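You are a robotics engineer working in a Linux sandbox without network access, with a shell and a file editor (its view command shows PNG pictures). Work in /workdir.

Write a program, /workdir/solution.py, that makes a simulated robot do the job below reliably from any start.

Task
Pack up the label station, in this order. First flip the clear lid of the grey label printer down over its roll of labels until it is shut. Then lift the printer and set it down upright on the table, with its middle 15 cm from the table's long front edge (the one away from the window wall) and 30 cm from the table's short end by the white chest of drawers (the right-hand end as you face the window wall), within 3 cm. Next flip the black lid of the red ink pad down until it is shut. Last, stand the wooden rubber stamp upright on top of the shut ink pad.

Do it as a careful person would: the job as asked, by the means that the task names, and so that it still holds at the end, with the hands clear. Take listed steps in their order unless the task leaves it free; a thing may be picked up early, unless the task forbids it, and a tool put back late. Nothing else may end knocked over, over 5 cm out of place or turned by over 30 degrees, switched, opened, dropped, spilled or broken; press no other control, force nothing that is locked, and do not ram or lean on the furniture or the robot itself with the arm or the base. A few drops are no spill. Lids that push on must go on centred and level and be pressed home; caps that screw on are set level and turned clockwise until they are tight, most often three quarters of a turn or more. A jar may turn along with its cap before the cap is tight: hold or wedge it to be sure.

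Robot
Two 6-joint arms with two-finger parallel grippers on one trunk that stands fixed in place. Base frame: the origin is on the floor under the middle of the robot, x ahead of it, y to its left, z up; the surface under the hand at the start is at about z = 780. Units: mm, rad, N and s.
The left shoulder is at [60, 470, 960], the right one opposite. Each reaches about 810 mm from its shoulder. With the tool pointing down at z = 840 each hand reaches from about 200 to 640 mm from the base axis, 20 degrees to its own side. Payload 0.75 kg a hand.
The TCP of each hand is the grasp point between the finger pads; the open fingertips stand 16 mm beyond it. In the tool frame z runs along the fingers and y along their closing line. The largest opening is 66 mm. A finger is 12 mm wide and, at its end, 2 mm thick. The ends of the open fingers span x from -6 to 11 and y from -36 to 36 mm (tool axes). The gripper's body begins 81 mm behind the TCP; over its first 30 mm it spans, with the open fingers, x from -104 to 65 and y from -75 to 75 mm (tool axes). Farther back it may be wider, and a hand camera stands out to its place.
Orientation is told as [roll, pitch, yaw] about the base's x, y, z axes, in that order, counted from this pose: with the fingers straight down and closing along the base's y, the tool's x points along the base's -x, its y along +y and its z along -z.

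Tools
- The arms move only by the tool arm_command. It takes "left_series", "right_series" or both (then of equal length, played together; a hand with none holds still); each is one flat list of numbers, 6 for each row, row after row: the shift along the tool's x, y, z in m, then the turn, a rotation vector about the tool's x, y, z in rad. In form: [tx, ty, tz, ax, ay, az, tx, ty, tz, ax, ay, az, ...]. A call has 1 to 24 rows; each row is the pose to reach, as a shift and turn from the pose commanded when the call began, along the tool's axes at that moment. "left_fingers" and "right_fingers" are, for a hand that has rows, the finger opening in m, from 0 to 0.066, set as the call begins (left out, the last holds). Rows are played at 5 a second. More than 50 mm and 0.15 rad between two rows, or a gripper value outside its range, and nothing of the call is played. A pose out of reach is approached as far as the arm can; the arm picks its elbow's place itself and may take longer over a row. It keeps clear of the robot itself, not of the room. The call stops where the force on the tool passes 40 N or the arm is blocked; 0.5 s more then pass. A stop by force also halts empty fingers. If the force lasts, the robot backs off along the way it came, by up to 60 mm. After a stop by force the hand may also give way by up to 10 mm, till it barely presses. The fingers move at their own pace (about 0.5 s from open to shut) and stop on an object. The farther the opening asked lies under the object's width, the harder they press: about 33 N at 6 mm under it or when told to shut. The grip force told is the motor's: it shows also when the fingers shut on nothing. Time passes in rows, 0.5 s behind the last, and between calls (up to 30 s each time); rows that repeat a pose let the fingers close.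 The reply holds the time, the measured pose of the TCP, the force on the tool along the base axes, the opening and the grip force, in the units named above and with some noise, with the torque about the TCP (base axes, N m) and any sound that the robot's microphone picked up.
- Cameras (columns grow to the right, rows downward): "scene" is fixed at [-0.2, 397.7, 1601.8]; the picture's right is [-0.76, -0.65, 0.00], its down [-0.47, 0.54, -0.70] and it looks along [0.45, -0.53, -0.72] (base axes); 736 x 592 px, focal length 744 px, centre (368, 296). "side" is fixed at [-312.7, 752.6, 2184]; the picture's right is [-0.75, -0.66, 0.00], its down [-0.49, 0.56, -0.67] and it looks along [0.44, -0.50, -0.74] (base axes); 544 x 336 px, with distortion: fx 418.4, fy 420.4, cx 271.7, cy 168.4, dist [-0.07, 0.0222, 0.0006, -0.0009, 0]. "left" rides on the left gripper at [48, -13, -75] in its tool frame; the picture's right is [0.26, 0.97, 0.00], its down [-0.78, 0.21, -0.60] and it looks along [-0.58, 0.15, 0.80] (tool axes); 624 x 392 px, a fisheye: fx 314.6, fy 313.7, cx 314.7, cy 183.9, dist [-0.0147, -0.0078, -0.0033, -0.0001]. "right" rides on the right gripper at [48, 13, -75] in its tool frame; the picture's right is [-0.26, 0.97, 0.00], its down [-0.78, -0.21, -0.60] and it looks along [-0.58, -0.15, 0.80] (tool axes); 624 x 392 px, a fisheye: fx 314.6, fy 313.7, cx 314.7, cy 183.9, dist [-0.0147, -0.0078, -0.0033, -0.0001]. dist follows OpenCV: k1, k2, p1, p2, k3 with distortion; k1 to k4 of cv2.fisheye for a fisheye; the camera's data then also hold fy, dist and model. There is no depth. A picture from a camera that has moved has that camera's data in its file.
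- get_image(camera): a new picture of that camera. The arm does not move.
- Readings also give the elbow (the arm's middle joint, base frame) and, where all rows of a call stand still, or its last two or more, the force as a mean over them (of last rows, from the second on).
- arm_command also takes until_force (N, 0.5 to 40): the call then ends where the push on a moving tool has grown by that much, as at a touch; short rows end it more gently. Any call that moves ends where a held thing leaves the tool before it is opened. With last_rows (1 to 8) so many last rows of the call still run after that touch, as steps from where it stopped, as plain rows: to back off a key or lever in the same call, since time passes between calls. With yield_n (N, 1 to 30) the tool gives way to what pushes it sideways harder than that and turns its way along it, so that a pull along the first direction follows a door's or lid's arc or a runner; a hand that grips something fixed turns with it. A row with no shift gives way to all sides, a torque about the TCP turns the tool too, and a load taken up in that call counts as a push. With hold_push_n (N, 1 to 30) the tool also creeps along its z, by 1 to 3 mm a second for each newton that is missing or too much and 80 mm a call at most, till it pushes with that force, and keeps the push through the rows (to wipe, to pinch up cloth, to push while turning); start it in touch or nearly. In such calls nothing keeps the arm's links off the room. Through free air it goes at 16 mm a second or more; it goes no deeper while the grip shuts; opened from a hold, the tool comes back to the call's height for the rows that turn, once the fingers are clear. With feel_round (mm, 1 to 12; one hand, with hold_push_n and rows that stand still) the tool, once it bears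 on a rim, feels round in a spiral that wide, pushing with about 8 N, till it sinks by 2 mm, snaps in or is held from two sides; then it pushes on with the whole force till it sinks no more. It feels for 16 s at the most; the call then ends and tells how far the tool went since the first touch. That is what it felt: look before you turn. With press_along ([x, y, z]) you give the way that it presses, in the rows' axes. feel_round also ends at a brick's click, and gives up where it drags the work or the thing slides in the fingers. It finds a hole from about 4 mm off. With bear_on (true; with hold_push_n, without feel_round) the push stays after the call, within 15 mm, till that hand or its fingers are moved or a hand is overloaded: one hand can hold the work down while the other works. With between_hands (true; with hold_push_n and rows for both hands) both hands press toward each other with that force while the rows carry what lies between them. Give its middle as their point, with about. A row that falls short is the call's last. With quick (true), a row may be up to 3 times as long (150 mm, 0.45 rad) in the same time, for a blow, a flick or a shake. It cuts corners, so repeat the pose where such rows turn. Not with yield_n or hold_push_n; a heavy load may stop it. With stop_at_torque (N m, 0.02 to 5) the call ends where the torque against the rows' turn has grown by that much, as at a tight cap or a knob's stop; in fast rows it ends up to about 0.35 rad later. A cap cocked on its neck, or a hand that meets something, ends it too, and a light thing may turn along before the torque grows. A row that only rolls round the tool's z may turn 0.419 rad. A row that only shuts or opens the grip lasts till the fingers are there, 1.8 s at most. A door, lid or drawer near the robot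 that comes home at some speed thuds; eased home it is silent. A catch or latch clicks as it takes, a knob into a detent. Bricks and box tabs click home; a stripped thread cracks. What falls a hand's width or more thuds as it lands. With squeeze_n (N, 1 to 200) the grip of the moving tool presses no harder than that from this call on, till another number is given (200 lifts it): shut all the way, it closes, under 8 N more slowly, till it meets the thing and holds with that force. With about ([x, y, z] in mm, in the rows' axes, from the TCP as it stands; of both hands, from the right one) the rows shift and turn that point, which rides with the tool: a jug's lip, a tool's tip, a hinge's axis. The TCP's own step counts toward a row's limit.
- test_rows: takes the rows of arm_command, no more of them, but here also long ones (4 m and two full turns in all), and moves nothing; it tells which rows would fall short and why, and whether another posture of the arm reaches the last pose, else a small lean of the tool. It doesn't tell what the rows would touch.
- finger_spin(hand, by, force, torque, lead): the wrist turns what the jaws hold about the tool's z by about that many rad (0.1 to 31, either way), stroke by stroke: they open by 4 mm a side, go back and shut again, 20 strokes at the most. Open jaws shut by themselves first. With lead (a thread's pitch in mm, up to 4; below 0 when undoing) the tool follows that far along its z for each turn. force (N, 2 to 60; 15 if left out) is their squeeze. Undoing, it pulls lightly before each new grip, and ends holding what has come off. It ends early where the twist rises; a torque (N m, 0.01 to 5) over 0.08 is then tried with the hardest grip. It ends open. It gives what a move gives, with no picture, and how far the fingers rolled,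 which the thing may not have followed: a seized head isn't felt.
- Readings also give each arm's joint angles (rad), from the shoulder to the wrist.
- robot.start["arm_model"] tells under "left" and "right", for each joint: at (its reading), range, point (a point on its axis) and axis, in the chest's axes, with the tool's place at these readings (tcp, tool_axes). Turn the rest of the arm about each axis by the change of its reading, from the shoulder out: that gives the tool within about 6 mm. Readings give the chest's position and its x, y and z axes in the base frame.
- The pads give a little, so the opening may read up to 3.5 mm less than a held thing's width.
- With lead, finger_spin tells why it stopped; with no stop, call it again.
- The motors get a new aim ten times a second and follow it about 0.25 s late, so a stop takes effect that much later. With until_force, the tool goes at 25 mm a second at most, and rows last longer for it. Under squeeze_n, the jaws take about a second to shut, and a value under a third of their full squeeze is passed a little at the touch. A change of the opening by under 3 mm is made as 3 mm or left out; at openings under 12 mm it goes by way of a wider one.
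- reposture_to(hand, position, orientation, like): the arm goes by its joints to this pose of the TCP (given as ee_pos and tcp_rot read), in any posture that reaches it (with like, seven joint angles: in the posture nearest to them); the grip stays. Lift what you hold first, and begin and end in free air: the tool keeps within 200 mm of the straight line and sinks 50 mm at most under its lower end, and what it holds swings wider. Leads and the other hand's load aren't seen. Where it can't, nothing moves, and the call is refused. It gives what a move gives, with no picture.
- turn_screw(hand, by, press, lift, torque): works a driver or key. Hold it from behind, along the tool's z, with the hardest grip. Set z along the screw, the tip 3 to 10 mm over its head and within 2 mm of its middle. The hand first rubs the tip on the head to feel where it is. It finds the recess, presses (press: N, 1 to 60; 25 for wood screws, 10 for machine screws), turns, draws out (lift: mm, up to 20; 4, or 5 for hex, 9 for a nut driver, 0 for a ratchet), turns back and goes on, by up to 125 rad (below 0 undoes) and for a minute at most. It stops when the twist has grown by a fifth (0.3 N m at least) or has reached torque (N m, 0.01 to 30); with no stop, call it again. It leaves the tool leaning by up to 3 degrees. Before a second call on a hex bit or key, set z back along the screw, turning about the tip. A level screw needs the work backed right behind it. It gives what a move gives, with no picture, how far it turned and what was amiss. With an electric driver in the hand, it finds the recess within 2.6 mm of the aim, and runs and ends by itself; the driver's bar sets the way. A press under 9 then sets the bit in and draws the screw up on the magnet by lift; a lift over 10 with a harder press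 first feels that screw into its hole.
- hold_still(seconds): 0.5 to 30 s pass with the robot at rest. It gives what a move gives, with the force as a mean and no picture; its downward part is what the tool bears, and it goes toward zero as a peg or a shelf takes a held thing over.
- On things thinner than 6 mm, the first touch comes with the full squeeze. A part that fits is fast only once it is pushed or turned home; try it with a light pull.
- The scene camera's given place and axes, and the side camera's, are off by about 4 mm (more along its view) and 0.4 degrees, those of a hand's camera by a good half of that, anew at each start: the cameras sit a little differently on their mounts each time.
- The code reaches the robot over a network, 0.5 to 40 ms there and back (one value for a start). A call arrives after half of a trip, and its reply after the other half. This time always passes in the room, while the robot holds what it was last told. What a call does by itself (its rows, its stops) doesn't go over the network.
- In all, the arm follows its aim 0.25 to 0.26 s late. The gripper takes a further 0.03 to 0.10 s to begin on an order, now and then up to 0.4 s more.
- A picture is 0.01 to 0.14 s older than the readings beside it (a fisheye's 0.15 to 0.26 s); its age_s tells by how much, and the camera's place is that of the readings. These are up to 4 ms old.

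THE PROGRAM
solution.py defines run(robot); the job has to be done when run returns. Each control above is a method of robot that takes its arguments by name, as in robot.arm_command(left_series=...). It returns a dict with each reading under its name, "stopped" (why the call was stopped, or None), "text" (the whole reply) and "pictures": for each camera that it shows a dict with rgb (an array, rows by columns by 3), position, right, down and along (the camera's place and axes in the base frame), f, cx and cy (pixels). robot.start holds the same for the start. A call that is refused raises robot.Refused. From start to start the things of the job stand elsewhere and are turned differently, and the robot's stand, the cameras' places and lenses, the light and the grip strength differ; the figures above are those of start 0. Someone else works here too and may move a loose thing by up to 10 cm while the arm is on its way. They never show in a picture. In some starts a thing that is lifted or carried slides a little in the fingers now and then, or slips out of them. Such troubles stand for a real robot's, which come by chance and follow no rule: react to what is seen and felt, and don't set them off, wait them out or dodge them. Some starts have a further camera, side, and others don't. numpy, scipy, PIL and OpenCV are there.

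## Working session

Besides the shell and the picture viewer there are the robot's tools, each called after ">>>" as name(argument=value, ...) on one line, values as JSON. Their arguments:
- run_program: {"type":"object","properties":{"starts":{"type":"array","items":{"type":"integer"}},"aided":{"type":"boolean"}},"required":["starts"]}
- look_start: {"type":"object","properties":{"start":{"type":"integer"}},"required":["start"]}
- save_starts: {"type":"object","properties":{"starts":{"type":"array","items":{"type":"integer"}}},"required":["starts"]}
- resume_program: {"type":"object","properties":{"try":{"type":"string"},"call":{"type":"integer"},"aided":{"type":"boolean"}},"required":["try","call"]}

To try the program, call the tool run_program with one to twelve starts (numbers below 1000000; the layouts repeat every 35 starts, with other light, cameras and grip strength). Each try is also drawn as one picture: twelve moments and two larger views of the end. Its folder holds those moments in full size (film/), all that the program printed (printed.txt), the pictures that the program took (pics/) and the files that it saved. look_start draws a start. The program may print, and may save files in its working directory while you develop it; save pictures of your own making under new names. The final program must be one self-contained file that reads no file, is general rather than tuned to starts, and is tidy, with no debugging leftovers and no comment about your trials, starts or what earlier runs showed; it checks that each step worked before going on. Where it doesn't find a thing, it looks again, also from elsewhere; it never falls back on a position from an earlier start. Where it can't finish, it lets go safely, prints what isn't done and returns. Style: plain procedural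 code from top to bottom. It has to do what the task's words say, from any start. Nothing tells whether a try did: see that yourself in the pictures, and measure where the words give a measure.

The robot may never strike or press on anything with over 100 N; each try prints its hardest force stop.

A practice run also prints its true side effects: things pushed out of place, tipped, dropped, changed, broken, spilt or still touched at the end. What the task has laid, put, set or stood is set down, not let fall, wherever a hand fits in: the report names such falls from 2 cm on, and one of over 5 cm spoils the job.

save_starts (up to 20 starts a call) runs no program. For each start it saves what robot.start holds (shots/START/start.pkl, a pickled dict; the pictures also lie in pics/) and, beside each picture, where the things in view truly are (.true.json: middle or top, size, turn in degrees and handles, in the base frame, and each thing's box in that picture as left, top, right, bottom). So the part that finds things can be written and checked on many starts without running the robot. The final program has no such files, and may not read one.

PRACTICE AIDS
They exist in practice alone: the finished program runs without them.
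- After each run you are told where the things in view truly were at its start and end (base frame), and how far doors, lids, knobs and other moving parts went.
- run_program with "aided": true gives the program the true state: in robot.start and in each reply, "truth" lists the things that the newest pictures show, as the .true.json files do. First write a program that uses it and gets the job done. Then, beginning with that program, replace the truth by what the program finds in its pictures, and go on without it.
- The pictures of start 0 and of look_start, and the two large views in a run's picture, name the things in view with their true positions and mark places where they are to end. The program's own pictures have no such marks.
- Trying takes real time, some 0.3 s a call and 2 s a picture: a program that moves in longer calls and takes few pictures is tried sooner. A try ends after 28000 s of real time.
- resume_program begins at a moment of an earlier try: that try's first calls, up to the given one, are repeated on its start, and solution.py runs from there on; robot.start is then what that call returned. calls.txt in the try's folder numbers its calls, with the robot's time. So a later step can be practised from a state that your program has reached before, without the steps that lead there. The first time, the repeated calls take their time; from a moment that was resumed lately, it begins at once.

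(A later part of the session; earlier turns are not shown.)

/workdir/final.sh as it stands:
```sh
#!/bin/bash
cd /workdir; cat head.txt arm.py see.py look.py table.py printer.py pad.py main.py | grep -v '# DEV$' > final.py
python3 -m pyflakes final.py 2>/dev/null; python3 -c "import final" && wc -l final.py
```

```bash
cd /workdir && sed -n 420,830p final.py
```

```text
                labels={colour: k for k, colour in enumerate(picture['colours'], 1)},
                first=np.arange(PATCH ** 2) * layers.shape[-1])


def draw(patch, parts, frame):
    labels = np.zeros((PATCH, PATCH), np.uint8)
    to_camera, origin = patch['axes'] @ frame[1], patch['axes'] @ (frame[0] - patch['position'])
    for colour, corners in parts:
        d = corners @ to_camera.T + origin
        flat = (d[:, :2] / np.maximum(d[:, 2:], 10) * patch['f'] + PATCH / 2) * 16
        cv2.fillConvexPoly(labels, cv2.convexHull(flat.astype(np.int32)), patch['labels'][colour], shift=4)
    return labels.ravel()


def match(patch, parts, frame):
    return float(patch['layers'][patch['first'] + draw(patch, parts, frame)].sum())


def climb(score, start, steps, rounds=14, seed=0):
    """Search around start for the highest score, with a cloud of trials that shrinks onto the best."""
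    rng = np.random.default_rng(seed)
    mean, spread = np.array(start, float), np.diag(np.array(steps, float) ** 2)
    for _ in range(rounds):
        trials = rng.multivariate_normal(mean, spread, 8 * len(mean) + 6)
        best = trials[np.argsort([-score(t) for t in trials])[:len(mean) + 2]]
        spread = 0.55 * spread + 0.45 * (best - mean).T @ (best - mean) / len(best) * 0.8
        mean = best.mean(axis=0)
    return mean, score(mean)


def frame_of(place):
    return np.array([place[0], place[1], TABLE_Z]), yaw_turn(place[2])


def middle_of(model):
    return np.mean([corners.mean(axis=0) for _, corners in model['parts']], axis=0)


def candidates(picture, model, near):
    """The points of the work area that look most like the model's mark."""
    colour, point, size = model['mark']
    spots = plane(np.arange(170, 680, 3.0), np.arange(-480, 560, 3.0), TABLE_Z + point[2])
    seen = np.maximum(sample(picture['colours'][colour], pixels(picture, spots)), 0)
    spot = cv2.GaussianBlur(seen, (0, 0), size / 3) - cv2.GaussianBlur(seen, (0, 0), size * 0.6)
    peaks = (spot == cv2.dilate(spot, np.ones((7, 7)))) & (spot > 0.02)
    if near is not None:
        peaks &= np.linalg.norm((spots - near[0] - near[1] @ point)[..., :2], axis=-1) < 140
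    return spots[peaks][np.argsort(-spot[peaks])[:5]]


def quality(patch, model, frame):
    """Mean agreement of a model's colours with the picture; hidden parts count as none."""
    parts = model['around'] + model['parts']
    labels = draw(patch, parts, frame)
    values = patch['layers'][patch['first'] + labels]
    shares = [(values[labels == k].sum(), (labels == k).sum()) for k in {patch['labels'][c] for c, _ in parts}]
    weights = np.sqrt([n for _, n in shares])
    return float(sum(v / max(n, 1) * w for (v, n), w in zip(shares, weights)) / max(weights.sum(), 1))


def find(picture, model, near=None):
    """The best place (x, y, yaw) for a model on the table, and how well it fits there."""
    parts, mark = model['parts'], np.array(model['mark'][1], float)
    trials = []
    for spot in candidates(picture, model, near):
        patch = close_up(picture, spot, model['reach'] + 50)
        size = 0.8 * model['mark'][2]
        for yaw in range(-180, 180, 15):
            around = [np.r_[(spot - yaw_turn(yaw) @ (mark + [0, shift, 0]))[:2], yaw] for shift in (-size, 0, size)]
            trials.append(max(((quality(patch, model, frame_of(p)), p, patch) for p in around), key=lambda t: t[0]))
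    found = []
    for _, trial, patch in sorted(trials, key=lambda t: -t[0])[:5]:
        place, _ = climb(lambda p: match(patch, parts, frame_of(p)), trial, (6, 6, 6), 9)
        if apart(place, trial) < 50:
            found.append((quality(patch, model, frame_of(place)), place))
    fit, place = max(found, key=lambda t: t[0], default=(-1, None))
    return place, fit


def fit_lid(picture, place, expected):
    """The model of the pad whose lid angle fits best, and its place. Since a shadow can pass for a lid,
    the expected angle wins a close contest, but its lean is then not trusted."""
    patch = close_up(picture, frame_of(place)[0], 150)
    favour = lambda pad: 1.25 if pad['lid'] == expected else 1
    fits = [(pad, *climb(lambda p: match(patch, pad['parts'], frame_of(p)), place + [0, 0, flip], (8, 8, 5), 9))
            for pad in PADS.values() for flip in ((0, 180) if pad['lid'] else (0,))]
    likely = sorted(fits, key=lambda fit: -favour(fit[0]) * fit[2])[:3]
    fits = [(pad, place, match(patch, pad['parts'], refine(picture, pad, place)[0])) for pad, place, _ in likely]
    pad, place, score = max(fits, key=lambda fit: favour(fit[0]) * fit[2])
    return dict(pad, lean=pad['lean'] if score == max(fit[2] for fit in fits) else None), place


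def refine(picture, model, place):
    """The model's frame as this camera sees it. A hand's camera is not quite where it is read,
    so for it the frame may also lean and stand off the table."""
    parts = model['parts']
    middle = middle_of(model)
    origin, axes = frame_of(place)
    centre = origin + axes @ middle
    ray = (centre - picture['position']) / (centre - picture['position'])[2]
    patch = close_up(picture, centre, model['reach'])
    free = 6 if picture['camera'] in HANDS and model['lean'] else 3

    def frame(v):
        v = np.r_[v, 0, 0, 0]
        R = turn(np.radians([v[4], v[5], 0])) @ yaw_turn(place[2] + v[2])
        return centre + [v[0], v[1], 0] + v[3] * ray - R @ middle, R
    doubt = np.array([np.inf, np.inf, np.inf, 12, 3.5, 3.5])[:free]
    v, _ = climb(lambda v: match(patch, parts, frame(v)) - 5 * np.sum((v / doubt) ** 2),
                 np.zeros(free), (2, 2, 2, 6, 2.5, 2.5)[:free], 4 * free)
    return frame(v), quality(patch, model, frame(v))


def locate(picture, model, near):
    """The frame of a thing in a picture and the model that fits it; None for the frame if it isn't clearly there."""
    by_hand = picture['camera'] in HANDS
    place, fit = find(picture, model, near)
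    if fit > 0.15:
        form = model
        if by_hand and 'lid' in model:
            form, place = fit_lid(picture, place, model.get('expected'))
        form = dict(form, lean=model['lean'] and form['lean'])
        frame, fit = refine(picture, form, place)
        if fit > model.get('least', 0.4 if by_hand else 0.25) and frame[1][2, 2] > np.cos(np.radians(13)):
            return frame, form
    return locate(picture, model['otherwise'], near) if 'otherwise' in model else (None, model)


# ---------------------------------------------------------------- finding the things

REACH = 720.0
PARKED = {'left': (np.array([330.0, 480.0, 1040.0]), aim(0, 82)),
          'right': (np.array([330.0, -440.0, 1040.0]), aim(0, 82))}
TOUR = {'left': ((330, 380), (480, 330), (330, 200), (480, 150), (400, 20)),
        'right': ((420, -140), (400, -10), (420, -290))}
FINGER_EDGES = np.array([[(12.6, 43, -20), (8.8, 33, 0), (-1.5, 33, 0), (-3.8, 33, -26)],
                         [(-6.6, -33, -26), (-1.3, -33, 0), (8.6, -33, 0), (13.7, -38, -20)]])


def park(hand):
    travel(hand, *PARKED[hand], fingers=66)


def learn_mount(hand, picture):
    """Where the open fingers show in a hand's picture tells how its camera is shifted on its mount."""
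    edges = FINGER_EDGES if hand == 'right' else FINGER_EDGES[:, ::-1] * [1, -1, 1]
    tip, tool = measured(hand)
    points = tip + np.linspace(edges[:, :-1], edges[:, 1:], 12).reshape(12, -1, 3) @ tool.T
    along = np.diff(pixels(picture, points), axis=0)[1:]
    outside = along[..., ::-1] * [-1, 1] / np.linalg.norm(along, axis=-1, keepdims=True)
    light = np.log(cv2.GaussianBlur(picture['rgb'].astype(np.float32).mean(axis=2), (0, 0), 1.0) + 6)

    def contrast(shift, width):
        where = pixels(picture, points[1:-1] - tool @ shift)
        step = sample(light, where + width * outside) - sample(light, where - width * outside)
        return np.clip(step, -0.3, 0.5).mean() - 0.0002 * shift @ shift
    shift, _ = climb(lambda s: contrast(s, 3), np.zeros(3), (2.5, 2, 2.5), 10)
    shift, fit = climb(lambda s: contrast(s, 1.2), shift, (0.6, 0.6, 0.6), 8)
    if fit > STATE[hand]['mount fit']:
        STATE[hand].update({'mount': shift, 'mount fit': fit})


def take_picture(camera):
    picture = dict(note(STATE['robot'].get_image(camera=camera))['pictures'][camera])
    if camera in HANDS:
        (read_tip, read_tool), (tip, tool) = forward(camera, read_joints(camera))[:2], measured(camera)
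        R = tool @ read_tool.T
        picture.update({k: R @ picture[k] for k in ('right', 'down', 'along')},
                       position=tip + R @ (picture['position'] - read_tip))
        if opening(camera) > 65:
            learn_mount(camera, picture)
        picture['position'] = picture['position'] + tool @ STATE[camera]['mount']
    return read_colours(picture, camera)


def joint_effect(hand, point):
    """How a point that rides with the hand shifts and turns for each rad of each joint."""
    tip, _, J, _ = forward(hand, joints(hand))
    return np.vstack([1000 * J[:3] + np.cross(J[3:].T, point - tip).T, J[3:]])


def learn_zeros(hand, picture, model, frame, yaw):
    """Things stand flat on the table, so any lean or height that a hand's camera sees in them is an error in
    the zeros of its joints. Corrects the zeros and the frames seen earlier; returns this frame as it then is."""
    arm, middle = STATE[hand], middle_of(model)
    centre = at(frame, *middle)
    H = joint_effect(hand, centre)[[3, 4, 5, 2]]
    error = np.r_[turn_between(frame[1], yaw_turn(heading(frame) if yaw is None else yaw)),
                  TABLE_Z + middle[2] - centre[2]]
    noise = np.r_[np.radians([model['lean'], model['lean'], 90 if yaw is None else model['yaw']]), 3.5]
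    doubt = arm['doubt'] + np.diag(0.1 * ZERO_DOUBT) ** 2
    gain = doubt @ H.T @ np.linalg.inv(H @ doubt @ H.T + np.diag(noise ** 2))
    change = gain @ error
    centre, camera = (p + joint_effect(hand, p)[:3] @ change for p in (centre, picture['position']))
    arm.update(zero=arm['zero'] + change, q=arm['q'] + change, doubt=doubt - gain @ H @ doubt)
    for (origin, axes), effect in arm['seen']:
        origin += effect[:3] @ change * LEVEL
        axes[:] = turn(effect[5] @ change * UP) @ axes
    centre = camera + (centre - camera) * (TABLE_Z + middle[2] - camera[2]) / (centre - camera)[2]
    axes = yaw_turn(azimuth(turn(H[:3] @ change) @ frame[1][:, 0]))
    return centre - axes @ middle, axes


def sight(camera, model, near=None, yaw=None):
    """The frame of a thing in a new picture, or None if it isn't clearly there.
    yaw is its heading as a fixed camera saw it, if that is how it was found."""
    picture = take_picture(camera)
    frame, model = locate(picture, model, near) if picture else (None, model)
    if frame is None or camera not in HANDS:
        return frame
    STATE['lid angle'] = model.get('lid')
    unmoved = yaw is not None and apart(frame[0], near[0]) < 45 and abs((heading(frame) - yaw + 180) % 360 - 180) < 12
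    if model['lean']:
        frame = learn_zeros(camera, picture, model, frame, yaw if unmoved else None)
    STATE[camera]['seen'].append((frame, joint_effect(camera, frame[0])))
    return frame


def view_of(hand, point, back, height):
    """A pose a little short of a point, as seen from the shoulder, from which the hand's camera shows it."""
    az = outward(hand, point)
    tip = at_height(point - back * yaw_turn(az)[:, 0], height)
    return tip, aim(az, steepest(hand, tip, az, 84))


def guesses(hand, model, last):
    """Places to try for a thing, each with its heading if a fixed camera saw it: where it last was, what the
    fixed cameras show, also with the arms out of their way, and what the hand sees on a tour over the table."""
    yield last, None
    for arms_aside in (False, True):
        if arms_aside:
            park('left')
            park('right')
        for camera in STATE['fixed cameras']:
            frame = sight(camera, model)
            yield frame, frame and heading(frame)
    for x, y in TOUR[hand]:
        travel(hand, *view_of(hand, np.array([x, y, TABLE_Z]), 110, 240), fingers=66)
        yield sight(hand, model), None


def look_at(hand, model, viewpoint, last=None):
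    """Bring a hand's camera to a thing until it is seen where it is expected."""
    for frame, yaw in guesses(hand, model, last):
        for _ in range(4):
            if frame is None or apart(frame[0], shoulder(hand)) > REACH:
                break
            travel(hand, *viewpoint(frame), fingers=66)
            expected, frame, yaw = frame, sight(hand, model, frame, yaw), None
            if frame and apart(frame[0], expected[0]) < 12:
                return frame
    raise Unfinished(f'the {model["name"]} is not found')


# ---------------------------------------------------------------- the table's corner

FROM_FRONT_EDGE = 150.0
FROM_RIGHT_END = 300.0
PRINTER_MIDDLE = 5.0  # along its x: between the middles with and without the label tray
TABLE_TURNS = [yaw_turn(yaw) for yaw in np.arange(-6, 6.1, 0.5)]


def edge_profile(picture, start, out, along):
    """For each mm from a spot on the table in a direction: how clearly a straight edge runs across there."""
    grid = plane(np.arange(-5, 345, 1.0), np.arange(-110, 130, 2.0), 0)
    where = pixels(picture, start + grid @ np.array([out, along, UP]))
    tone = cv2.blur(sample(picture['tone'], where) * [4, 2, 1], (13, 9))
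    seen = cv2.erode(np.floor(sample(picture['free'], where)), np.ones((21, 13)))[5:-5]
    step = np.linalg.norm(tone[10:] - tone[:-10], axis=-1)
    step = step / np.maximum(cv2.dilate(step, np.ones((21, 1))), 0.3)
    return (step * seen).sum(axis=1) / np.maximum(seen.sum(axis=1), 30)


def first_edge(picture, spot, axis):
    """The profiles, one for each trial turn of the table, up to the first clear edge against an axis."""
    profiles = np.array([edge_profile(picture, spot, -R[:, axis], R[:, 1 - axis]) for R in TABLE_TURNS])
    clear = profiles.max(axis=0) > 0.7
    return profiles[:, :clear.argmax() + 18] if clear.any() else None


def fit_corner(picture, spot):
    """The frame of the table's front right corner, from the first edges outward of a spot on the table."""
    front = first_edge(picture, spot, 0)
    if front is None:
        return None
    inner = spot + [160 - front.shape[1], 0, 0]
    end = first_edge(picture, inner, 1)
    if end is None:
        return None
    best = np.argmax(front.max(axis=1) * end.max(axis=1))
    R = TABLE_TURNS[best]
    return R @ [spot @ R[:, 0] - front[best].argmax(), inner @ R[:, 1] - end[best].argmax(), TABLE_Z], R


def find_printer_goal():
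    """Where the printer's frame belongs, once two looks at the table's corner agree on it."""
    goals = []
    for x, y, az in ((430, -350, -100), (405, -385, -104), (455, -330, -108), (385, -345, -96), (440, -410, -100)):
        travel('right', np.array([x, y, TABLE_Z + 240]), aim(az, 88), fingers=66)
        picture = take_picture('right')
        corner = picture and fit_corner(picture, np.array([x + 10, y - 30, TABLE_Z]))
        if corner:
            goal = at(corner, FROM_FRONT_EDGE - PRINTER_MIDDLE, FROM_RIGHT_END, 0)
            for earlier in goals:
                if apart(earlier, goal) < 12:
                    return (earlier + goal) / 2
            goals.append(goal)
    raise Unfinished('the edges of the table are not found')


# ---------------------------------------------------------------- the printer
# Its frame has x running from the label tray to the hinge of the lid.

LID_HINGE = np.array([110.0, 0.0, 63.0])
PRINTER_WEIGHT = 8.5
TAB_PITCH = 79
LIFT = 42.0
MOST_ROLL = 21


def printer_view(frame, x, y, z, az=0):
    tip, az = at(frame, x, y, z), heading(frame) + az
    return tip, aim(az, steepest('right', tip, az, 84, 55, 548))


def sweep_pose(frame, x, y, z):
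    """The fingers reach in from the printer's right, at an offset from the hinge."""
    tip, az = at(frame, *(LID_HINGE + [x, y, z])), heading(frame) + 68
    return tip, aim(az, steepest('right', tip, az, 42, 15, 535))


def flip_printer_lid(frame):
    """Sweep the lid forward from behind and press on it; tells if the latch was heard to take."""
    on_lid = lambda z: (at(frame, *(LID_HINGE + [-88, -35, z])), frame[1] @ aim(55, 52))
    arc = [sweep_pose(frame, 40 * np.sin(a) - 84 * np.cos(a), -42, 40 * np.cos(a) + 84 * np.sin(a) + 5)
           for a in np.radians([100, 85, 70, 55, 40, 25, 10])]
    behind = [sweep_pose(frame, *p) for p in ((-20, -140, 115), (92, -115, 72), (92, -42, 72))]
    STATE['heard'] = ''
    if move('right', behind, fingers=0) or move('right', arc + [on_lid(52)], step=15):
        return False
    for z, push in ((42, 0), (38, 0), (36, 3), (36, 6), (36, 9), (36, 12), (36, 15)):
        if move('right', [on_lid(z)], step=6, push=push) or 'click' in STATE['heard']:
            break
    move('right', [on_lid(70)])
    return 'click' in STATE['heard']


def look_and_flip(frame):
    """Find the printer and flip its lid; returns its frame and whether the latch was heard."""
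    STATE['clear height'] = 220
    frame = look_at('right', PRINTER, lambda f: printer_view(f, -60, 0, 175), frame)
    frame = look_at('right', PRINTER, lambda f: printer_view(f, -65, -55, 165, 55), frame)
    latched = flip_printer_lid(frame)
    if latched:
        STATE['clear height'] = 150
    return frame, latched


def shut_printer_lid():
    frame = None
    for _ in range(3):
        frame, latched = look_and_flip(frame)
        if latched:
            return frame
    raise Unfinished("the printer's lid does not latch")


def tab_pose(frame, x, z):
    return at(frame, x, 1, z), frame[1] @ aim(0, TAB_PITCH)


def holds_tab():
    return 45 < opening('right') < 52


def pinch_tab(frame):
    """The printer is wider than the gripper opens; only the tab of its latched lid fits between the fingers.
    They narrow on the way down to keep off the latch beside it."""
    settle('right', tab_pose(frame, -2, 106), 10, fingers=58)
    if move('right', [tab_pose(frame, -2, 91)], 4, hold=1):
        return False
    set_fingers('right', 52)
    move('right', [tab_pose(frame, -1.5, 85)], 2, hold=1)
    set_fingers('right', 0)
    return holds_tab()


def holding_pose(frame, shift, roll):
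    """The hand's pose when the pinched printer is shifted and tipped about its left bottom edge."""
    edge, R = at(frame, 0, 65, 0), turn(-np.radians(roll) * frame[1][:, 0])
    tip, tool = tab_pose(frame, -1.5, 85)
    return edge + shift + R @ (tip - edge), R @ tool


def held_at(frame):
    """The shift and the roll of the pinched printer."""
    tip, tool = planned('right')
    roll = -np.degrees(np.arcsin(tool[2, 1]))
    return tip - holding_pose(frame, 0 * UP, roll)[0], roll


def least_roll(frame, shift, shoulder_angle):
    """How far the printer must tip to be shifted without the shoulder rising above an angle."""
    low, high = 0, 45
    for _ in range(12):
        roll = (low + high) / 2
        if inverse('right', *holding_pose(frame, shift, roll), STATE['right']['q'])[1] < shoulder_angle:
            low = roll
        else:
            high = roll
    return low
```

```bash
cd /workdir && sed -n 830,1200p final.py; cat m_flat.py
```

```text
    return low


def carry_printer(frame, goal):
    """Lift the pinched printer, take it toward the goal and set it down.
    Far out the shoulder can hold this load but not raise it. There it stays put while the elbow lifts and
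    the wrist swings the printer inward, maybe only a part of the way; it lands on an edge and is eased flat.
    Returns where the printer should then be, and whether it was held all the way."""
    far = apart(frame[0], shoulder('right')) > 465
    shoulder_angle = STATE['right']['q'][1] if far else -np.inf
    roll = lambda shift: least_roll(frame, shift, shoulder_angle)

    def shift_to(shift, step, push=-PRINTER_WEIGHT):
        here = held_at(frame)[0]
        stages = np.linspace(here, shift, 2 + int(np.linalg.norm(shift - here) / 8))[1:]
        return move('right', [holding_pose(frame, s, roll(s)) for s in stages], step, push)

    way = next(w for w in np.linspace(goal - frame[0], 0 * UP, 21) if roll(w) < MOST_ROLL)
    STATE['right']['way'][1] = 0
    stopped = shift_to(4 * UP, 1.5) or shift_to(LIFT * UP, 4) or shift_to(way + (LIFT - roll(way)) * UP, 8)
    if stopped:
        way = held_at(frame)[0] * LEVEL
    if holds_tab():
        shift_to(way + 6 * UP, 4)
    if holds_tab():
        shift_to(way - 2 * UP, 1.5, 0)
    if holds_tab():
        rolls = np.r_[np.arange(held_at(frame)[1], 0, -1.5), 0]
        move('right', [holding_pose(frame, way - 2 * UP, r) for r in rolls], 4)
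    return (frame[0] + way, frame[1]), holds_tab() and not stopped


def printer_hangs(frame):
    """Whether the raised hand is weighed down or its camera shows the printer off the table."""
    picture = take_picture('right')
    place, fit = find(picture, PRINTER, frame) if picture else (None, 0)
    return shortfall('right')[2] > 10 or (fit > 0.15 and refine(picture, PRINTER, place)[0][0][2] > TABLE_Z + 13)


def let_go_of_tab(frame):
    """Open the fingers and draw them up. One of them can be wedged between the tab and the latch,
    so they first rock to and fro and lean away from the latch."""
    set_fingers('right', 55)
    tip, tool = planned('right')
    pose = lambda up, rock, lean: (tip + up * UP, tool @ turn(np.radians([lean, rock, 0])))
    for rock in (21, 24, 27, 30):
        move('right', [pose(0, 0, 0)] + [pose(3, rock, 0)] * 5 + [pose(4, 0, 0)] * 4 + [pose(6, 0, 10)], 4)
        move('right', [pose(TABLE_Z + 125 - tip[2], 0, 10)], 8, hold=2)
        if not printer_hangs(frame):
            return
    move('right', [pose(0, 0, 0)], 4)
    STATE['free hands'] = ['left']
    raise Unfinished('a finger is wedged in the printer')


def as_seen(point):
    """Where the right hand's camera will show a point close below it. The learnt zeros take out the hand's
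    lean, but only about a quarter of the shift that they give the fingertips is real."""
    return point + 0.75 * (measured('right')[0] - forward('right', read_joints('right'))[0]) * LEVEL


def move_printer(frame):
    goal = find_printer_goal()
    set_down = False
    for attempt in range(10):
        frame = look_at('right', PRINTER, lambda f: tab_pose(f, -22, 125), frame)
        place = as_seen(goal)
        if set_down and apart(frame[0], place) < 10 + attempt // 2:
            return
        pinched = pinch_tab(frame)
        if pinched:
            frame, set_down = carry_printer(frame, place)
        let_go_of_tab(frame)
        if not pinched:
            frame, _ = look_and_flip(frame)
    raise Unfinished('the printer does not get to its place')


# ---------------------------------------------------------------- the ink pad and the stamp
# The pad's frame has y running toward the hinge of its lid.

PAD_HALF = (54.0, 36.0)
PAD_LINKS = np.array([71.0, 79.0])  # from the far edge to the hinge, and from there to the lid's tab
KNOB_HEIGHT = 62.0
OVER_PAD = PAD_HEIGHT + 15
FINGERTIP_ROW = 100
HAND_OUTLINE = np.r_[box((0,), (-20, 20), (0,)), box((0,), (-45, 45), (-70,)), box((-104, 0, 65), (-50, 0, 50), (-97,))]


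def pad_view(frame):
    return view_of('left', frame[0], 55, 150)


def stamp_view(frame):
    return view_of('left', frame[0], 25, 135)


def tool_for(path):
    az = outward('left', path[0])
    return aim(az, min(steepest('left', point, az) for point in path))


def stroke(path, step):
    """Come down with shut fingers, draw them along a path and lift them."""
    tool = tool_for(path)
    travel('left', at_height(path[0], 115), tool, fingers=0)
    settle('left', (path[0], tool), 12, within=4)
    move('left', [(point, tool) for point in path[1:]], step)
    move('left', [(at_height(planned('left')[0], 115), tool)])


def flip_pad_lid(frame):
    """Push the lid over from behind, first high up and then low down.
    The fingers do not sink as they push, which would drag a leaning lid farther open."""
    stroke([at(frame, 0, y, z) for y, z in ((86, 62), (0, 62), (66, 36), (-20, 36))], 10)


def has_room(pose, stamp):
    """Whether the arm takes a pose with elbow and wrist bent, clear of the robot's body and of the stamp."""
    tip, tool = pose
    bent = stretch('left', *pose) < 578 and inverse('left', *pose, STATE['left']['q'])[4] > 0.25
    low = [point for point in tip + HAND_OUTLINE @ tool.T if point[2] < TABLE_Z + 90]
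    return bent and (tip - WRIST * tool[:, 2])[0] > 210 and all(apart(point, stamp[0]) > 44 for point in low)


def limit_squeeze(newtons):
    note(STATE['robot'].arm_command(left_series=[0.0] * 6, squeeze_n=newtons))


def lid_pose(frame, y, z, lean):
    """The fingers close along the hinge of the pad's lid, with the wrist leaning over the pad by so many degrees."""
    tool = frame[1] @ aim(90 * STATE['lid side'], 90 - lean * STATE['lid side'])
    return at(frame, 0, y, z) + tool @ [-3.6, 0, 0], tool


def free_leans(frame, y, z, stamp):
    return [lean for lean in range(-30, 55, 5) if has_room(lid_pose(frame, y, z, lean), stamp)]


def plan_fold(home, stamp):
    """A frame near the pad's home where the hand has room to raise the lid, with its first lean and its swing.
    Leaning fingers cover more of the tab than upright ones."""
    plans = []
    for x, y in ((0, 0), (26, 0), (-26, 0), (0, 26), (0, -26)):
        for yaw in (0, 16, -16):
            frame = at(home, x, y, 0), home[1] @ yaw_turn(yaw)
            last = max(free_leans(frame, 25, 78, stamp), default=-90)
            for first in free_leans(frame, 132, 0, stamp):
                room = last - first
                cost = abs(room - 45) + 2 * max(25 - room, 0) + 20 * (abs(first) < 15) + abs(x + y) / 2 + abs(yaw) * 0.7
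                if room >= 0:
                    plans.append((cost, (frame, first, min(room, 45))))
    return min(plans, key=lambda plan: plan[0])[1] if plans else None


def pinch_flat_lid(frame, lean, width, gap):
    """Feel for the table, bring the fingers up to the lid's rim, draw them back by a gap and shut them on its tab.
    Returns where they then are in the pad's frame."""
    here = lambda: frame[1].T @ (measured('left')[0] - lid_pose(frame, 0, 0, lean)[0])
    travel('left', *lid_pose(frame, 132, 30, lean), fingers=width)
    settle('left', lid_pose(frame, 132, 14, lean), 10, within=1.5)
    for z in range(8, -13, -4):
        if move('left', [lid_pose(frame, 132, z, lean)], 3, hold=1) or here()[2] > z + 4.5:
            break
    z = here()[2] if here()[2] > -4 else 5.0  # lower than that, the fingers are beyond the table's edge
    settle('left', lid_pose(frame, 130, z + 3, lean), 3, within=1)
    move('left', [lid_pose(frame, 106, z + 3, lean)], 4, hold=1)
    y = here()[1] + gap
    settle('left', lid_pose(frame, y, z + 3, lean), 2, within=1)
    move('left', [lid_pose(frame, y, z - 1, lean)], 2, hold=1)
    set_fingers('left', 0)
    return y, z


def holds_lid():
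    return 28 < opening('left') < 34


def let_go_of_lid(height):
    set_fingers('left', 44)
    tip, tool = planned('left')
    move('left', [(at_height(tip, height), tool)], 12)


def fold_pad(frame, y, z, first, swing):
    """Tip the flat pad up on its far edge while the tab pivots in a light grip. Then hold the tab firmly and
    lay the base down again; as the hand leans from its first angle by a swing, the lid comes past upright."""
    def pose(base, lid, lean):
        angles = np.radians([base, lid])
        return lid_pose(frame, y + PAD_LINKS @ (np.cos(angles) - 1), z + 1 + PAD_LINKS @ np.sin(angles), lean)
    tilt = min(88 - swing, 70)
    move('left', [pose(0, 0, first)], 3)
    limit_squeeze(1)
    move('left', [pose(angle, angle, first) for angle in np.linspace(0, tilt, 12)], 7)
    limit_squeeze(200)
    set_fingers('left', 0)
    if holds_lid():
        stages = np.linspace((tilt, tilt, first), (0, tilt + swing, first + swing), 16)
        move('left', [pose(*stage) for stage in stages], 7, hold=1)


def raise_flat_lid(frame, home):
    """Draw the pad homeward by the tab of its lid, which has fallen right back, and stand the lid up.
    Returns where the pad should then be, or None if the tab was not there."""
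    stamp = look_at('left', STAMP, stamp_view)
    STATE['lid side'] = np.sign(home[1][:, 1] @ (home[0] - shoulder('left')))
    leans, plan = free_leans(frame, 132, 0, stamp), plan_fold(home, stamp)
    if not leans or not plan:
        raise Unfinished("the ink pad's lid lies flat where the hand has no room to raise it")
    lean, (place, first, swing) = min(leans, key=abs), plan
    _, z = pinch_flat_lid(frame, lean, 63, 0)
    found = holds_lid()
    if found:
        move('left', [lid_pose(place, 118, z + 1, lean)], 6)
        let_go_of_lid(25)
        y, z = pinch_flat_lid(place, first, 40, 3 - abs(first) / 10)
        if holds_lid():
            fold_pad(place, y, z, first, swing)
    let_go_of_lid(125)
    return place if found else None


def nudge_pad(frame, place):
    """Push the shut pad a short way toward a place, square to one of its sides; tells if there was room to."""
    stamp = look_at('left', STAMP, stamp_view)
    sides = [(sign * frame[1][:, k], half) for k, half in enumerate(PAD_HALF) for sign in (1, -1)]
    for out, half in sorted(sides, key=lambda side: side[0] @ (place - frame[0])):
        way = min(out @ (frame[0] - place), 30)
        path = [frame[0] + (half + gap) * out + 5 * UP for gap in (18, 5 - way, 15 - way)]
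        if way > 10 and all(has_room((tip, tool_for(path)), stamp) for tip in path):
            stroke(path, 5)
            return True
    return False


def put_pad_back(frame, place):
    """Bring the shut pad near to where it stood, if it has got away from there."""
    for _ in range(6):
        if apart(frame[0], place) < 38 or not nudge_pad(frame, place):
            break
        frame = look_at('left', SHUT_PAD, pad_view, frame)
    return frame


def shut_pad_lid():
    home = frame = look_at('left', OPEN_PAD, pad_view)
    for _ in range(6):
        raised = STATE['lid angle'] == FLAT and raise_flat_lid(frame, home)
        if not raised:
            flip_pad_lid(frame)
        frame = look_at('left', ANY_PAD, pad_view, raised or frame)
        if STATE['lid angle'] == 0:
            return put_pad_back(frame, home[0])
    raise Unfinished("the ink pad's lid does not shut")


def knob_pose(point, pitch, lift):
    """The hand's pose around the knob of a stamp that stands so many mm above a point on the table."""
    tool = aim(outward('left', point), pitch)
    return at_height(point, KNOB_HEIGHT + lift) + tool @ [-3.6, 0, 13], tool


def holds_knob():
    return 24 < opening('left') < 34


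def pinch_knob(point, pitch, lift):
    settle('left', knob_pose(point, pitch, lift + 40), fingers=66, within=3)
    settle('left', knob_pose(point, pitch, lift), 8, within=2)
    set_fingers('left', 0)
    return holds_knob()


def set_stamp_down(point, pitch, lift):
    move('left', [knob_pose(point, pitch, OVER_PAD)], 12)
    settle('left', knob_pose(point, pitch, lift + 8), 4, within=2)
    move('left', [knob_pose(point, pitch, lift - 4)], 2, hold=1)


def pad_stays(pad):
    """Whether the hand's camera, looking past the held stamp, shows the pad where it was."""
    picture = take_picture('left')
    if not picture:
        return False
    colours = picture['colours']
    colours['black'][FINGERTIP_ROW:] = 0
    colours['black'][colours['orange'] > 0] = 0
    patch, lid = close_up(picture, pad[0], 130), dict(SHUT_PAD, around=[])
    was = np.r_[pad[0][:2], heading(pad)]
    place, _ = climb(lambda p: match(patch, lid['parts'], frame_of(p)) - np.sum((p - was) ** 2) / 30, was, (15, 15, 10))
    return apart(place, was) < 15 and quality(patch, lid, frame_of(place)) > 0.1


def carry_stamp(start, lift, pad, pitch, pad_is_sure):
    """Take the pinched stamp low over the table to the pad and lower it onto the lid.
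    If the arm is stopped or the pad has been moved, the stamp goes back to where it stood."""
    way = (pad[0] - start) * LEVEL
    near = start + way * max(0, 1 - 125 / np.linalg.norm(way))
    short = pad[0] - 1.5 * (88 - pitch) * yaw_turn(outward('left', pad[0]))[:, 0]
    path = ((start, lift + 14), (near, lift + 14), (near, OVER_PAD), (short, OVER_PAD))
    stopped = move('left', [knob_pose(point, pitch, height) for point, height in path], step=12, hold=2)
    if not stopped and (pad_is_sure or pad_stays(pad)):
        set_stamp_down(pad[0], pitch, PAD_HEIGHT)
    elif holds_knob():
        set_stamp_down(start, pitch, lift)


def let_go_of_knob():
    set_fingers('left', 66)
    tip, tool = planned('left')
    move('left', [(at_height(tip, 130), tool)], 12)


def stand_stamp_on_pad(pad):
    stamp, on_pad, pad_is_sure = None, None, False
    for _ in range(5):
        model, lift = (STAMP_ON_PAD, PAD_HEIGHT) if on_pad else (STAMP, 0)
        stamp = look_at('left', model, stamp_view, on_pad or stamp)
        pitch = min(steepest('left', at_height(p, KNOB_HEIGHT + 15), outward('left', p)) for p in (stamp[0], pad[0]))
        if pinch_knob(stamp[0], pitch, lift):
            carry_stamp(stamp[0], lift, pad, pitch, pad_is_sure)
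        let_go_of_knob()
        travel('left', *pad_view(pad), fingers=66)
        on_pad = sight('left', STAMP_ON_PAD, pad)
        if on_pad and apart(on_pad[0], pad[0]) < 22:
            return
        before, pad = pad, look_at('left', SHUT_PAD, pad_view, pad)
        pad_is_sure = apart(before[0], pad[0]) < 10
    raise Unfinished('the stamp does not get onto the ink pad')


# ---------------------------------------------------------------- the job

def run(robot):
    begin(robot)
    to_do = ["shut the printer's lid", 'put the printer in its place',
             "shut the ink pad's lid", 'stand the stamp on the ink pad']
    try:
        park('left')
        printer = shut_printer_lid()
        to_do.pop(0)
        move_printer(printer)
        to_do.pop(0)
        park('right')
        pad = shut_pad_lid()
        to_do.pop(0)
        stand_stamp_on_pad(pad)
        print('The label station is packed up.')
    except (Unfinished, robot.Refused) as reason:
        print(f'Stopped because {reason}. Not done: {"; ".join(to_do)}.')
    for hand in STATE['free hands']:
        try:
            park(hand)
        except (Unfinished, robot.Refused) as reason:
            print(f'The {hand} hand is not drawn back because {reason}.')


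# ---------------------------------------------------------------- the job

def run(robot):
    global flip_pad_lid
    begin(robot)
    to_do = ["shut the printer's lid", 'put the printer in its place',
             "shut the ink pad's lid", 'stand the stamp on the ink pad']
    real = flip_pad_lid
    def fake(f):
        global flip_pad_lid
        flip_pad_lid = real
        stroke([at(f,0,y,z) for y,z in ((10,64),(70,64),(92,50))],8)
    flip_pad_lid = fake
    try:
        park('left')
        printer = shut_printer_lid()
        to_do.pop(0)
        move_printer(printer)
        to_do.pop(0)
        park('right')
        pad = shut_pad_lid()
        to_do.pop(0)
        stand_stamp_on_pad(pad)
        print('The label station is packed up.')
    except (Unfinished, robot.Refused) as reason:
        print(f'Stopped because {reason}. Not done: {"; ".join(to_do)}.')
    for hand in STATE['free hands']:
        try:
            park(hand)
        except (Unfinished, robot.Refused) as reason:
            print(f'The {hand} hand is not drawn back because {reason}.')
    dprint('END', to_do); dev_save()  # DEV
```

```bash
cd /workdir && mkdir -p old/c5 && cp arm.py see.py look.py table.py printer.py pad.py main.py head.txt final.py old/c5/ && ./b.sh m_flat.py && cat oo.sh
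```

```text
#!/bin/bash
# oo.sh [run] [grep pattern]
n=$(ls -d runs/* | tail -1 | sed 's/runs.//; s/_.*//'); [ -n "$1" ] && [ "$1" != - ] && n=$(printf %03d $1)
for d in runs/${n}_*; do echo $d; grep -v "ik short" $d/out.txt | grep -E "${2:-.}" | cut -c1-${3:-170}; done
```

>>> run_program(starts=[5132], aided=true)

```text
start 5132: the program ran to its end; ended at 386 s after 305 calls; force stops 2, the hardest at 42 N; side effects: none; picture: runs/107_start5132/film.png
truly, at the start (base frame, mm): printer lid middle [558.0, -173.0, 890.0], turned to 105.0 degrees (shut 0.0, open 105.0); label printer middle [410.0, -173.0, 820.0], turned -90.0 degrees; sorting table top [706.0, 207.0, 780.0], turned -90.0 degrees; ink pad lid middle [340.0, 108.0, 822.0], turned to 100.3 degrees (shut 0.0, open 178.0); rubber stamp middle [319.0, 234.0, 819.0], turned -4.0 degrees; ink pad middle [369.0, 70.0, 787.0], turned 37.0 degrees; printer power switch middle [361.0, -133.0, 859.0], turned to -12.0 degrees (shut -12.0, open 12.0); print key middle [362.0, -213.0, 858.0], slid to -0.0 (shut 0.0, open 3.0); printer lid latch middle [397.0, -218.0, 864.0], slid to -0.0 (shut 0.0, open 6.0); label roll middle [454.0, -173.0, 828.0], turned 0.0 degrees
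truly, at the end (base frame, mm): printer lid middle [487.0, -304.0, 868.0], turned to -0.0 degrees (shut 0.0, open 105.0); label printer middle [433.0, -304.0, 820.0], turned -90.0 degrees; sorting table top [706.0, 207.0, 780.0], turned -90.0 degrees; ink pad lid middle [365.0, 57.0, 794.0], turned to -0.0 degrees (shut 0.0, open 178.0); rubber stamp middle [363.0, 55.0, 835.0], turned -14.0 degrees; ink pad middle [366.0, 56.0, 787.0], turned 21.0 degrees; print key middle [385.0, -345.0, 858.0], slid to -0.0 (shut 0.0, open 3.0); printer lid latch middle [420.0, -349.0, 864.0], slid to -0.0 (shut 0.0, open 6.0); printer power switch middle [384.0, -265.0, 859.0], turned to -12.0 degrees (shut -12.0, open 12.0); label roll middle [494.0, -304.0, 828.0], turned -180.0 degrees; delivery card middle [630.0, -310.0, 780.0], turned -90.0 degrees
truly, parts that move: printer lid turns from 0 (shut) to 105 (open) degrees: 105 at the start, -0 to 105 on the way, -0 at the end; ink pad lid turns from 0 (shut) to 178 (open) degrees: 100.3 at the start, -0 to 178 on the way, -0 at the end; printer power switch turns from -12 (shut) to 12 (open) degrees: -12 at the start, -12 to -12 on the way, -12 at the end; print key slides from 0 (shut) to 3 (open) mm: -0 at the start, -0 to -0 on the way, -0 at the end; printer lid latch slides from 0 (shut) to 6 (open) mm: -0 at the start, -0 to 2.6 on the way, -0 at the end; parcel scale tare button slides from 0 (shut) to 2 (open) mm: -0 at the start, -0 to -0 on the way, -0 at the end; clear key slides from 0 (shut) to 3 (open) mm: -0 at the start, -0 to -0 on the way, -0 at the end
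The label station is packed up.
```

```bash
cd /workdir && ./oo.sh 107 . 190 | tail -90; ls runs/107_start5132; grep -n -i "stop" runs/107_start5132/calls.txt | cut -c1-220
```

```text
  mount left -1.1  2.0 -2.8 0.25
  t 92 left  stamp   q0.95 at  311  239  778 yaw  176 lean 1.1 | true  319  234 yaw -4 tilt 0 zero -0.6 -0.6 -0.4  0.8  3.1  4.0
    ->  312  238 176
leans 10 -15 40    0    0    0 16
table tip    1  128    6 F  -1   1  16 w 62.9 g 0.0 pad    2  -10    7 (37.0, 0) lid 178.0
in tip    1  102   13 F -10  14   2 w 62.9 g 0.1 pad    1  -17    7 (36.0, 0) lid 178.0
shut tip   -8  100    6 F  -6  -1  13 w 31.0 g 32.9 pad   -2  -24    7 (40.0, 0) lid 177.8
table tip    1  128   -7 F  -4   2  15 w 39.7 g 0.1 pad    7  -10    7 (57.0, 0) lid 178.0
in tip   -2  104   13 F  -8  11   3 w 39.9 g 0.1 pad    7  -19    7 (53.0, 0) lid 178.0
  >> ['stopped in row 1 (left hand): the force on the tool passed its limit at 42 N (the readings are from after the stop); the commanded pose is now the measured one']
shut tip   14  106    5 F  -0   3  -1 w 18.4 g 0.0 pad    7  -19    7 (53.0, 0) lid 178.0
up tip   12  106  129 F   0   1 -10 w 44.5 g 0.1 pad    7  -19    7 (53.0, 0) lid 178.0
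  mount left -1.9  4.3  2.7 0.49
  t149 left  pad     q0.72 at  377   71  780 yaw   53 lean 0.0 lid 178/178 | true  384   64 yaw 53 tilt 0 zero -0.6 -0.6 -0.4  0.8  2.9  4.0
    ->  377   71 53
  mount left -2.0  4.5  2.6 0.49
  t152 left  pad     q0.66 at  377   71  780 yaw   53 lean 0.0 lid 178/178 | true  384   64 yaw 53 tilt 0 zero -0.6 -0.6 -0.4  0.8  2.9  4.0
    ->  377   71 53
  t152 scene stamp   q0.67 at  308  246  780 yaw  175 lean 0.0 | true  318  235 yaw -4 tilt 0
  mount left -3.1  4.6  2.9 0.34
  t155 left  stamp   q0.94 at  311  240  779 yaw   -4 lean 0.8 | true  318  235 yaw -4 tilt 0 zero -0.6 -0.6 -0.4  0.8  2.9  4.0
    ->  312  240 -4
leans 0 -20 45    0    0    0 -16
table tip   -1  129    5 F   1  -0  20 w 63.3 g 1.5 pad   -1   -8    7 (53.0, 0) lid 178.0
in tip   -1  102    8 F -10  12   4 w 63.1 g 0.1 pad   -1  -15    7 (53.0, 0) lid 178.0
shut tip    3  101    5 F  -5   9   9 w 29.3 g 32.9 pad   -1  -21    7 (53.0, 1) lid 178.0
table tip   -0  130    7 F  -0   6  25 w 40.9 g 1.7 pad   -1  -11    7 (20.0, 0) lid 178.0
in tip    3  104   12 F  -9  10   3 w 40.3 g 0.1 pad   -1  -19    7 (22.0, 0) lid 177.9
  >> ['stopped in row 1 (left hand): the force on the tool passed its limit at 40 N (the readings are from after the stop); the commanded pose is now the measured one']
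shut tip   -7  105    7 F   1  -0   2 w 5.5 g 0.1 pad   -0  -19    7 (22.0, 0) lid 178.0
up tip   -6  104  128 F   0  -0 -11 w 43.5 g 0.0 pad   -0  -19    7 (22.0, 0) lid 178.0
  mount left -1.7  4.2  2.1 0.49
  t207 left  pad     q0.79 at  365   58  780 yaw   21 lean 0.0 lid 178/178 | true  372   52 yaw 22 tilt 0 zero -0.6 -0.6 -0.4  0.7  2.8  4.0
    ->  365   58 21
  t207 scene stamp   q0.58 at  305  246  780 yaw  177 lean 0.0 | true  315  235 yaw -4 tilt 0
  mount left -1.4  2.9  0.7 0.33
  t210 left  stamp   q0.94 at  310  239  779 yaw   -4 lean 0.4 | true  315  235 yaw -4 tilt 0 zero -0.6 -0.6 -0.4  0.7  2.8  4.0
    ->  310  239 -4
leans 0 -20 45    0    0    0 -16
table tip   -2  129    5 F  -2  -0  19 w 62.9 g 0.7 pad    4   -8    7 (22.0, 0) lid 178.0
in tip   -1  102    8 F  -9  12   3 w 62.5 g 0.0 pad    3  -17    7 (21.0, 0) lid 178.0
shut tip   -8   99    5 F  -4  -4  11 w 31.0 g 32.8 pad   -0  -21    7 (25.0, 0) lid 178.0
table tip    0  129    7 F  -4  10  28 w 40.7 g 1.9 pad    5   -9    7 (25.0, 0) lid 178.0
in tip    1  106   10 F  -9  11   3 w 40.1 g 0.1 pad    7  -15    7 (26.0, 0) lid 177.7
shut tip   -0  106    9 F  -1   1   6 w 0.0 g 26.0 pad    9  -21    7 (30.0, 0) lid 178.0
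up tip   -2  107  125 F   0  -1 -10 w 43.5 g 0.0 pad    9  -21    7 (30.0, 0) lid 178.0
  mount left -1.6  4.1  2.5 0.49
  t262 left  pad     q0.81 at  374   59  780 yaw   28 lean 0.0 lid 178/178 | true  381   53 yaw 30 tilt 0 zero -0.6 -0.6 -0.4  0.8  2.7  4.0
    ->  374   59 28
  mount left -1.9  4.1  2.0 0.49
  t264 left  pad     q0.72 at  375   58  780 yaw   28 lean 0.0 lid 178/178 | true  381   53 yaw 30 tilt 0 zero -0.6 -0.6 -0.4  0.8  2.7  4.0
    ->  375   58 28
  t264 scene stamp   q0.60 at  306  246  780 yaw   -5 lean 0.0 | true  315  235 yaw -4 tilt 0
  mount left -2.0  4.5  2.5 0.37
  t268 left  stamp   q0.95 at  309  239  781 yaw  176 lean 0.2 | true  315  235 yaw -4 tilt 0 zero -0.6 -0.6 -0.4  0.8  2.7  4.0
    ->  310  239 176
leans 0 -20 45    0    0    0 -16
table tip   -0  129    5 F  -6   6  17 w 62.9 g 0.9 pad    3   -8    7 (30.0, 0) lid 178.0
in tip   -0  107    8 F  -9  14   2 w 62.5 g 0.1 pad    1  -11    7 (29.0, 0) lid 178.0
shut tip    1  106    7 F  -6   7   4 w 31.0 g 33.2 pad    1  -14    7 (29.0, 0) lid 178.0
table tip   -1  128    7 F  -3  10  27 w 40.3 g 0.9 pad    2   -8    7 (21.0, 0) lid 178.0
in tip    0  102   11 F  -8   8   3 w 39.9 g 0.0 pad    2  -13    7 (21.0, 0) lid 178.0
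shut tip   -3  103    7 F -10   7  14 w 31.0 g 33.2 pad    2  -13    7 (22.0, 0) lid 178.0
tilt tip    0   64  107 F  -9  11  -1 w 31.9 g 2.7 pad    3  -20   26 (21.0, 36) lid 165.4
fold tip   -0   27   89 F -13  19   7 w 31.0 g 30.0 pad    0  -15    7 (20.0, 0) lid 85.3
up tip   -1   28  119 F  -0   0 -10 w 44.1 g 0.0 pad   -4  -13    7 (21.0, 0) lid 84.0
  mount left -2.4  4.1  2.3 0.49
  t340 left  pad     q0.65 at  361   60  780 yaw   21 lean 0.0 lid 85/84 | true  366   56 yaw 21 tilt 0 zero -0.6 -0.6 -0.4  0.7  2.7  4.0
    ->  361   60 21
down   t346 tip  332  140  844 d430 e  1  -0   2 F  1  -0   5 lag -1 -14  -2 w0.0 g26 
  >> ['heard: thud']
pushed t352 tip  367   40  817 d524 e -0  -1   1 F-12  19  -0 lag -1 -13  19 w0.0 g26 
  mount left -2.2  4.8  2.9 0.49
  sight left ink pad none -1.00
  sight left ink pad none -1.00
  t355 left  pad     q0.88 at  358   64  780 yaw -159 lean 0.0 lid 0/0 | true  366   56 yaw 21 tilt 0 zero -0.6 -0.6 -0.4  0.7  2.7  4.0
    ->  358   64 -159
  t355 scene stamp   q0.37 at  242 -393  780 yaw  -11 lean 0.0 | true  315  235 yaw -4 tilt 0
  t355 side  stamp   q0.88 at  318  231  780 yaw   -5 lean 0.0 | true  315  235 yaw -4 tilt 0
  mount left -2.6  4.0  2.4 0.45
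  t359 left  stamp   q0.89 at  308  240  782 yaw   -4 lean 0.9 | true  315  235 yaw -4 tilt 0 zero -0.6 -0.6 -0.4  0.7  2.7  4.0
    ->  310  239 -4
pitch 88
knob   t365 tip    3   -4   50 d348 e -0  -1   1 F -2   3   8 lag -2 -15  -4 w27.9 g33 
held    1    1   -1 0.38
set    t376 tip    4   -4   67 d512 e  2  -1   7 F -0  -1  14 lag  6 -21  -9 w27.9 g32 
  mount left -2.4  4.5  2.8 0.49
  t381 left  stamp   q0.83 at  359   61  781 yaw  -15 lean 0.5 | true  363   55 yaw -14 tilt 0 zero -0.6 -0.5 -0.4  0.7  2.5  3.9
    ->  359   60 -15
END ['stand the stamp on the ink pad']
calls.txt
film
film.png
log.pkl
out.txt
pics
printed.txt
solution.py
```

```bash
cd /workdir && ./final.sh && cp final.py solution.py && grep -n -i -E "DEV|truth|dprint|open\(|pickle" solution.py; md5sum solution.py; cat chk.py; cat vt.py
```

```text
1184 final.py
c9eb4865d5ba26cf7544d4c022146250  solution.py
import glob,re,sys,numpy as np
from lay import truth
for d in sorted(sum([glob.glob('runs/%s_*'%a) for a in sys.argv[1:]],[])):
    s=int(d.split('start')[1]); T=truth(s%35); o=[]; first={}
    L=open(d+'/out.txt').read().split('\n')
    for l in L:
        m=re.match(r'  t\s*(\d+) (\w+)\s+(\w+)\s+q(\S+) at\s+(\S+)\s+(\S+)',l)
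        if m:
            n={'printer':'label printer','pad':'ink pad','stamp':'rubber stamp'}[m[3]]
            first.setdefault(n,[]).append((m[2],float(m[4]),np.array([float(m[5]),float(m[6])])))
        if 'stopped' in l or 'reach' in l: o.append(l[6:70])
        if 'none' in l: o.append(' '.join(l.split()[1:]))
    for n,v in first.items():
        if n in T:
            e=[np.linalg.norm(p-T[n]['centre'][:2]) for c,q,p in v]
            o.append('%s %s'%(n.split()[1],' '.join('%s%.0f/%d'%(c[0],x,100*q) for (c,q,p),x in zip(v,e))))
    print(s,'hops',sum(l.startswith('hop') for l in L),'|',' | '.join(o))
import pickle,glob,json,time
exec(open('dbg.py').read()); exec(open('arm.py').read()); exec(open('see.py').read())
from mont import *
from lay import truth as tr0
STATE.update(model=pickle.load(open('shots/0/start.pkl','rb'))['arm_model'],chest=np.array([0,0,960.]))
def logs(pat='031_*'):
    for d in sorted(p[:-8] for p in glob.glob('runs/'+pat+'/log.pkl')):
        for l in pickle.load(open(d+'/log.pkl','rb')):
            l['start']=int(d.split('start')[1]); yield l
def colour_view(p):
    c=p['colours']; o=np.full(p['rgb'].shape,128.)
    for k,col in (('wood',(200,190,150)),('black',(0,0,0)),('navy',(0,0,110)),('orange',(255,160,0)),('green',(0,255,0)),('red',(255,0,0))):
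        w=np.clip(c[k],0,1)[...,None]; o=o*(1-w)+w*np.array(col)
    o[p['free']<0.5]=p['rgb'][p['free']<0.5]*2.0+60
    return np.clip(o,0,255).astype(np.uint8)

def overlay(p,model,frame,size=320):
    parts=model['parts']; mid=np.mean([q.mean(0) for _,q in parts],0)
    pa=close_up(p,frame[0]+frame[1]@mid,model['reach'])
    w=cv2.resize(pa['where'].astype(np.float32),(size,size),interpolation=cv2.INTER_LINEAR)
    im=cv2.remap(p['rgb'],w[...,0],w[...,1],cv2.INTER_CUBIC); im=(255*(im/255.)**0.7).astype(np.uint8)
    for c,q in parts:
        if c.startswith('not'): continue
        d=(q@frame[1].T+frame[0]-pa['position'])@pa['axes'].T
        f=((d[:,:2]/d[:,2:]*pa['f']+PATCH/2+0.5)*size/PATCH-0.5)*16
        cv2.polylines(im,[cv2.convexHull(f.astype(np.int32))],True,(0,255,255),1,cv2.LINE_AA,4)
    return im
def wrap(a,m=360): return (a+m/2)%m-m/2
MODELS={'label printer':(lambda:PRINTER,90,360),'ink pad':(lambda:pad_model(100),0,360),'rubber stamp':(lambda:STAMP,0,180)}
def dev_sight(*a): pass
def dev_log(*a): pass
def dprint(*a): pass
```

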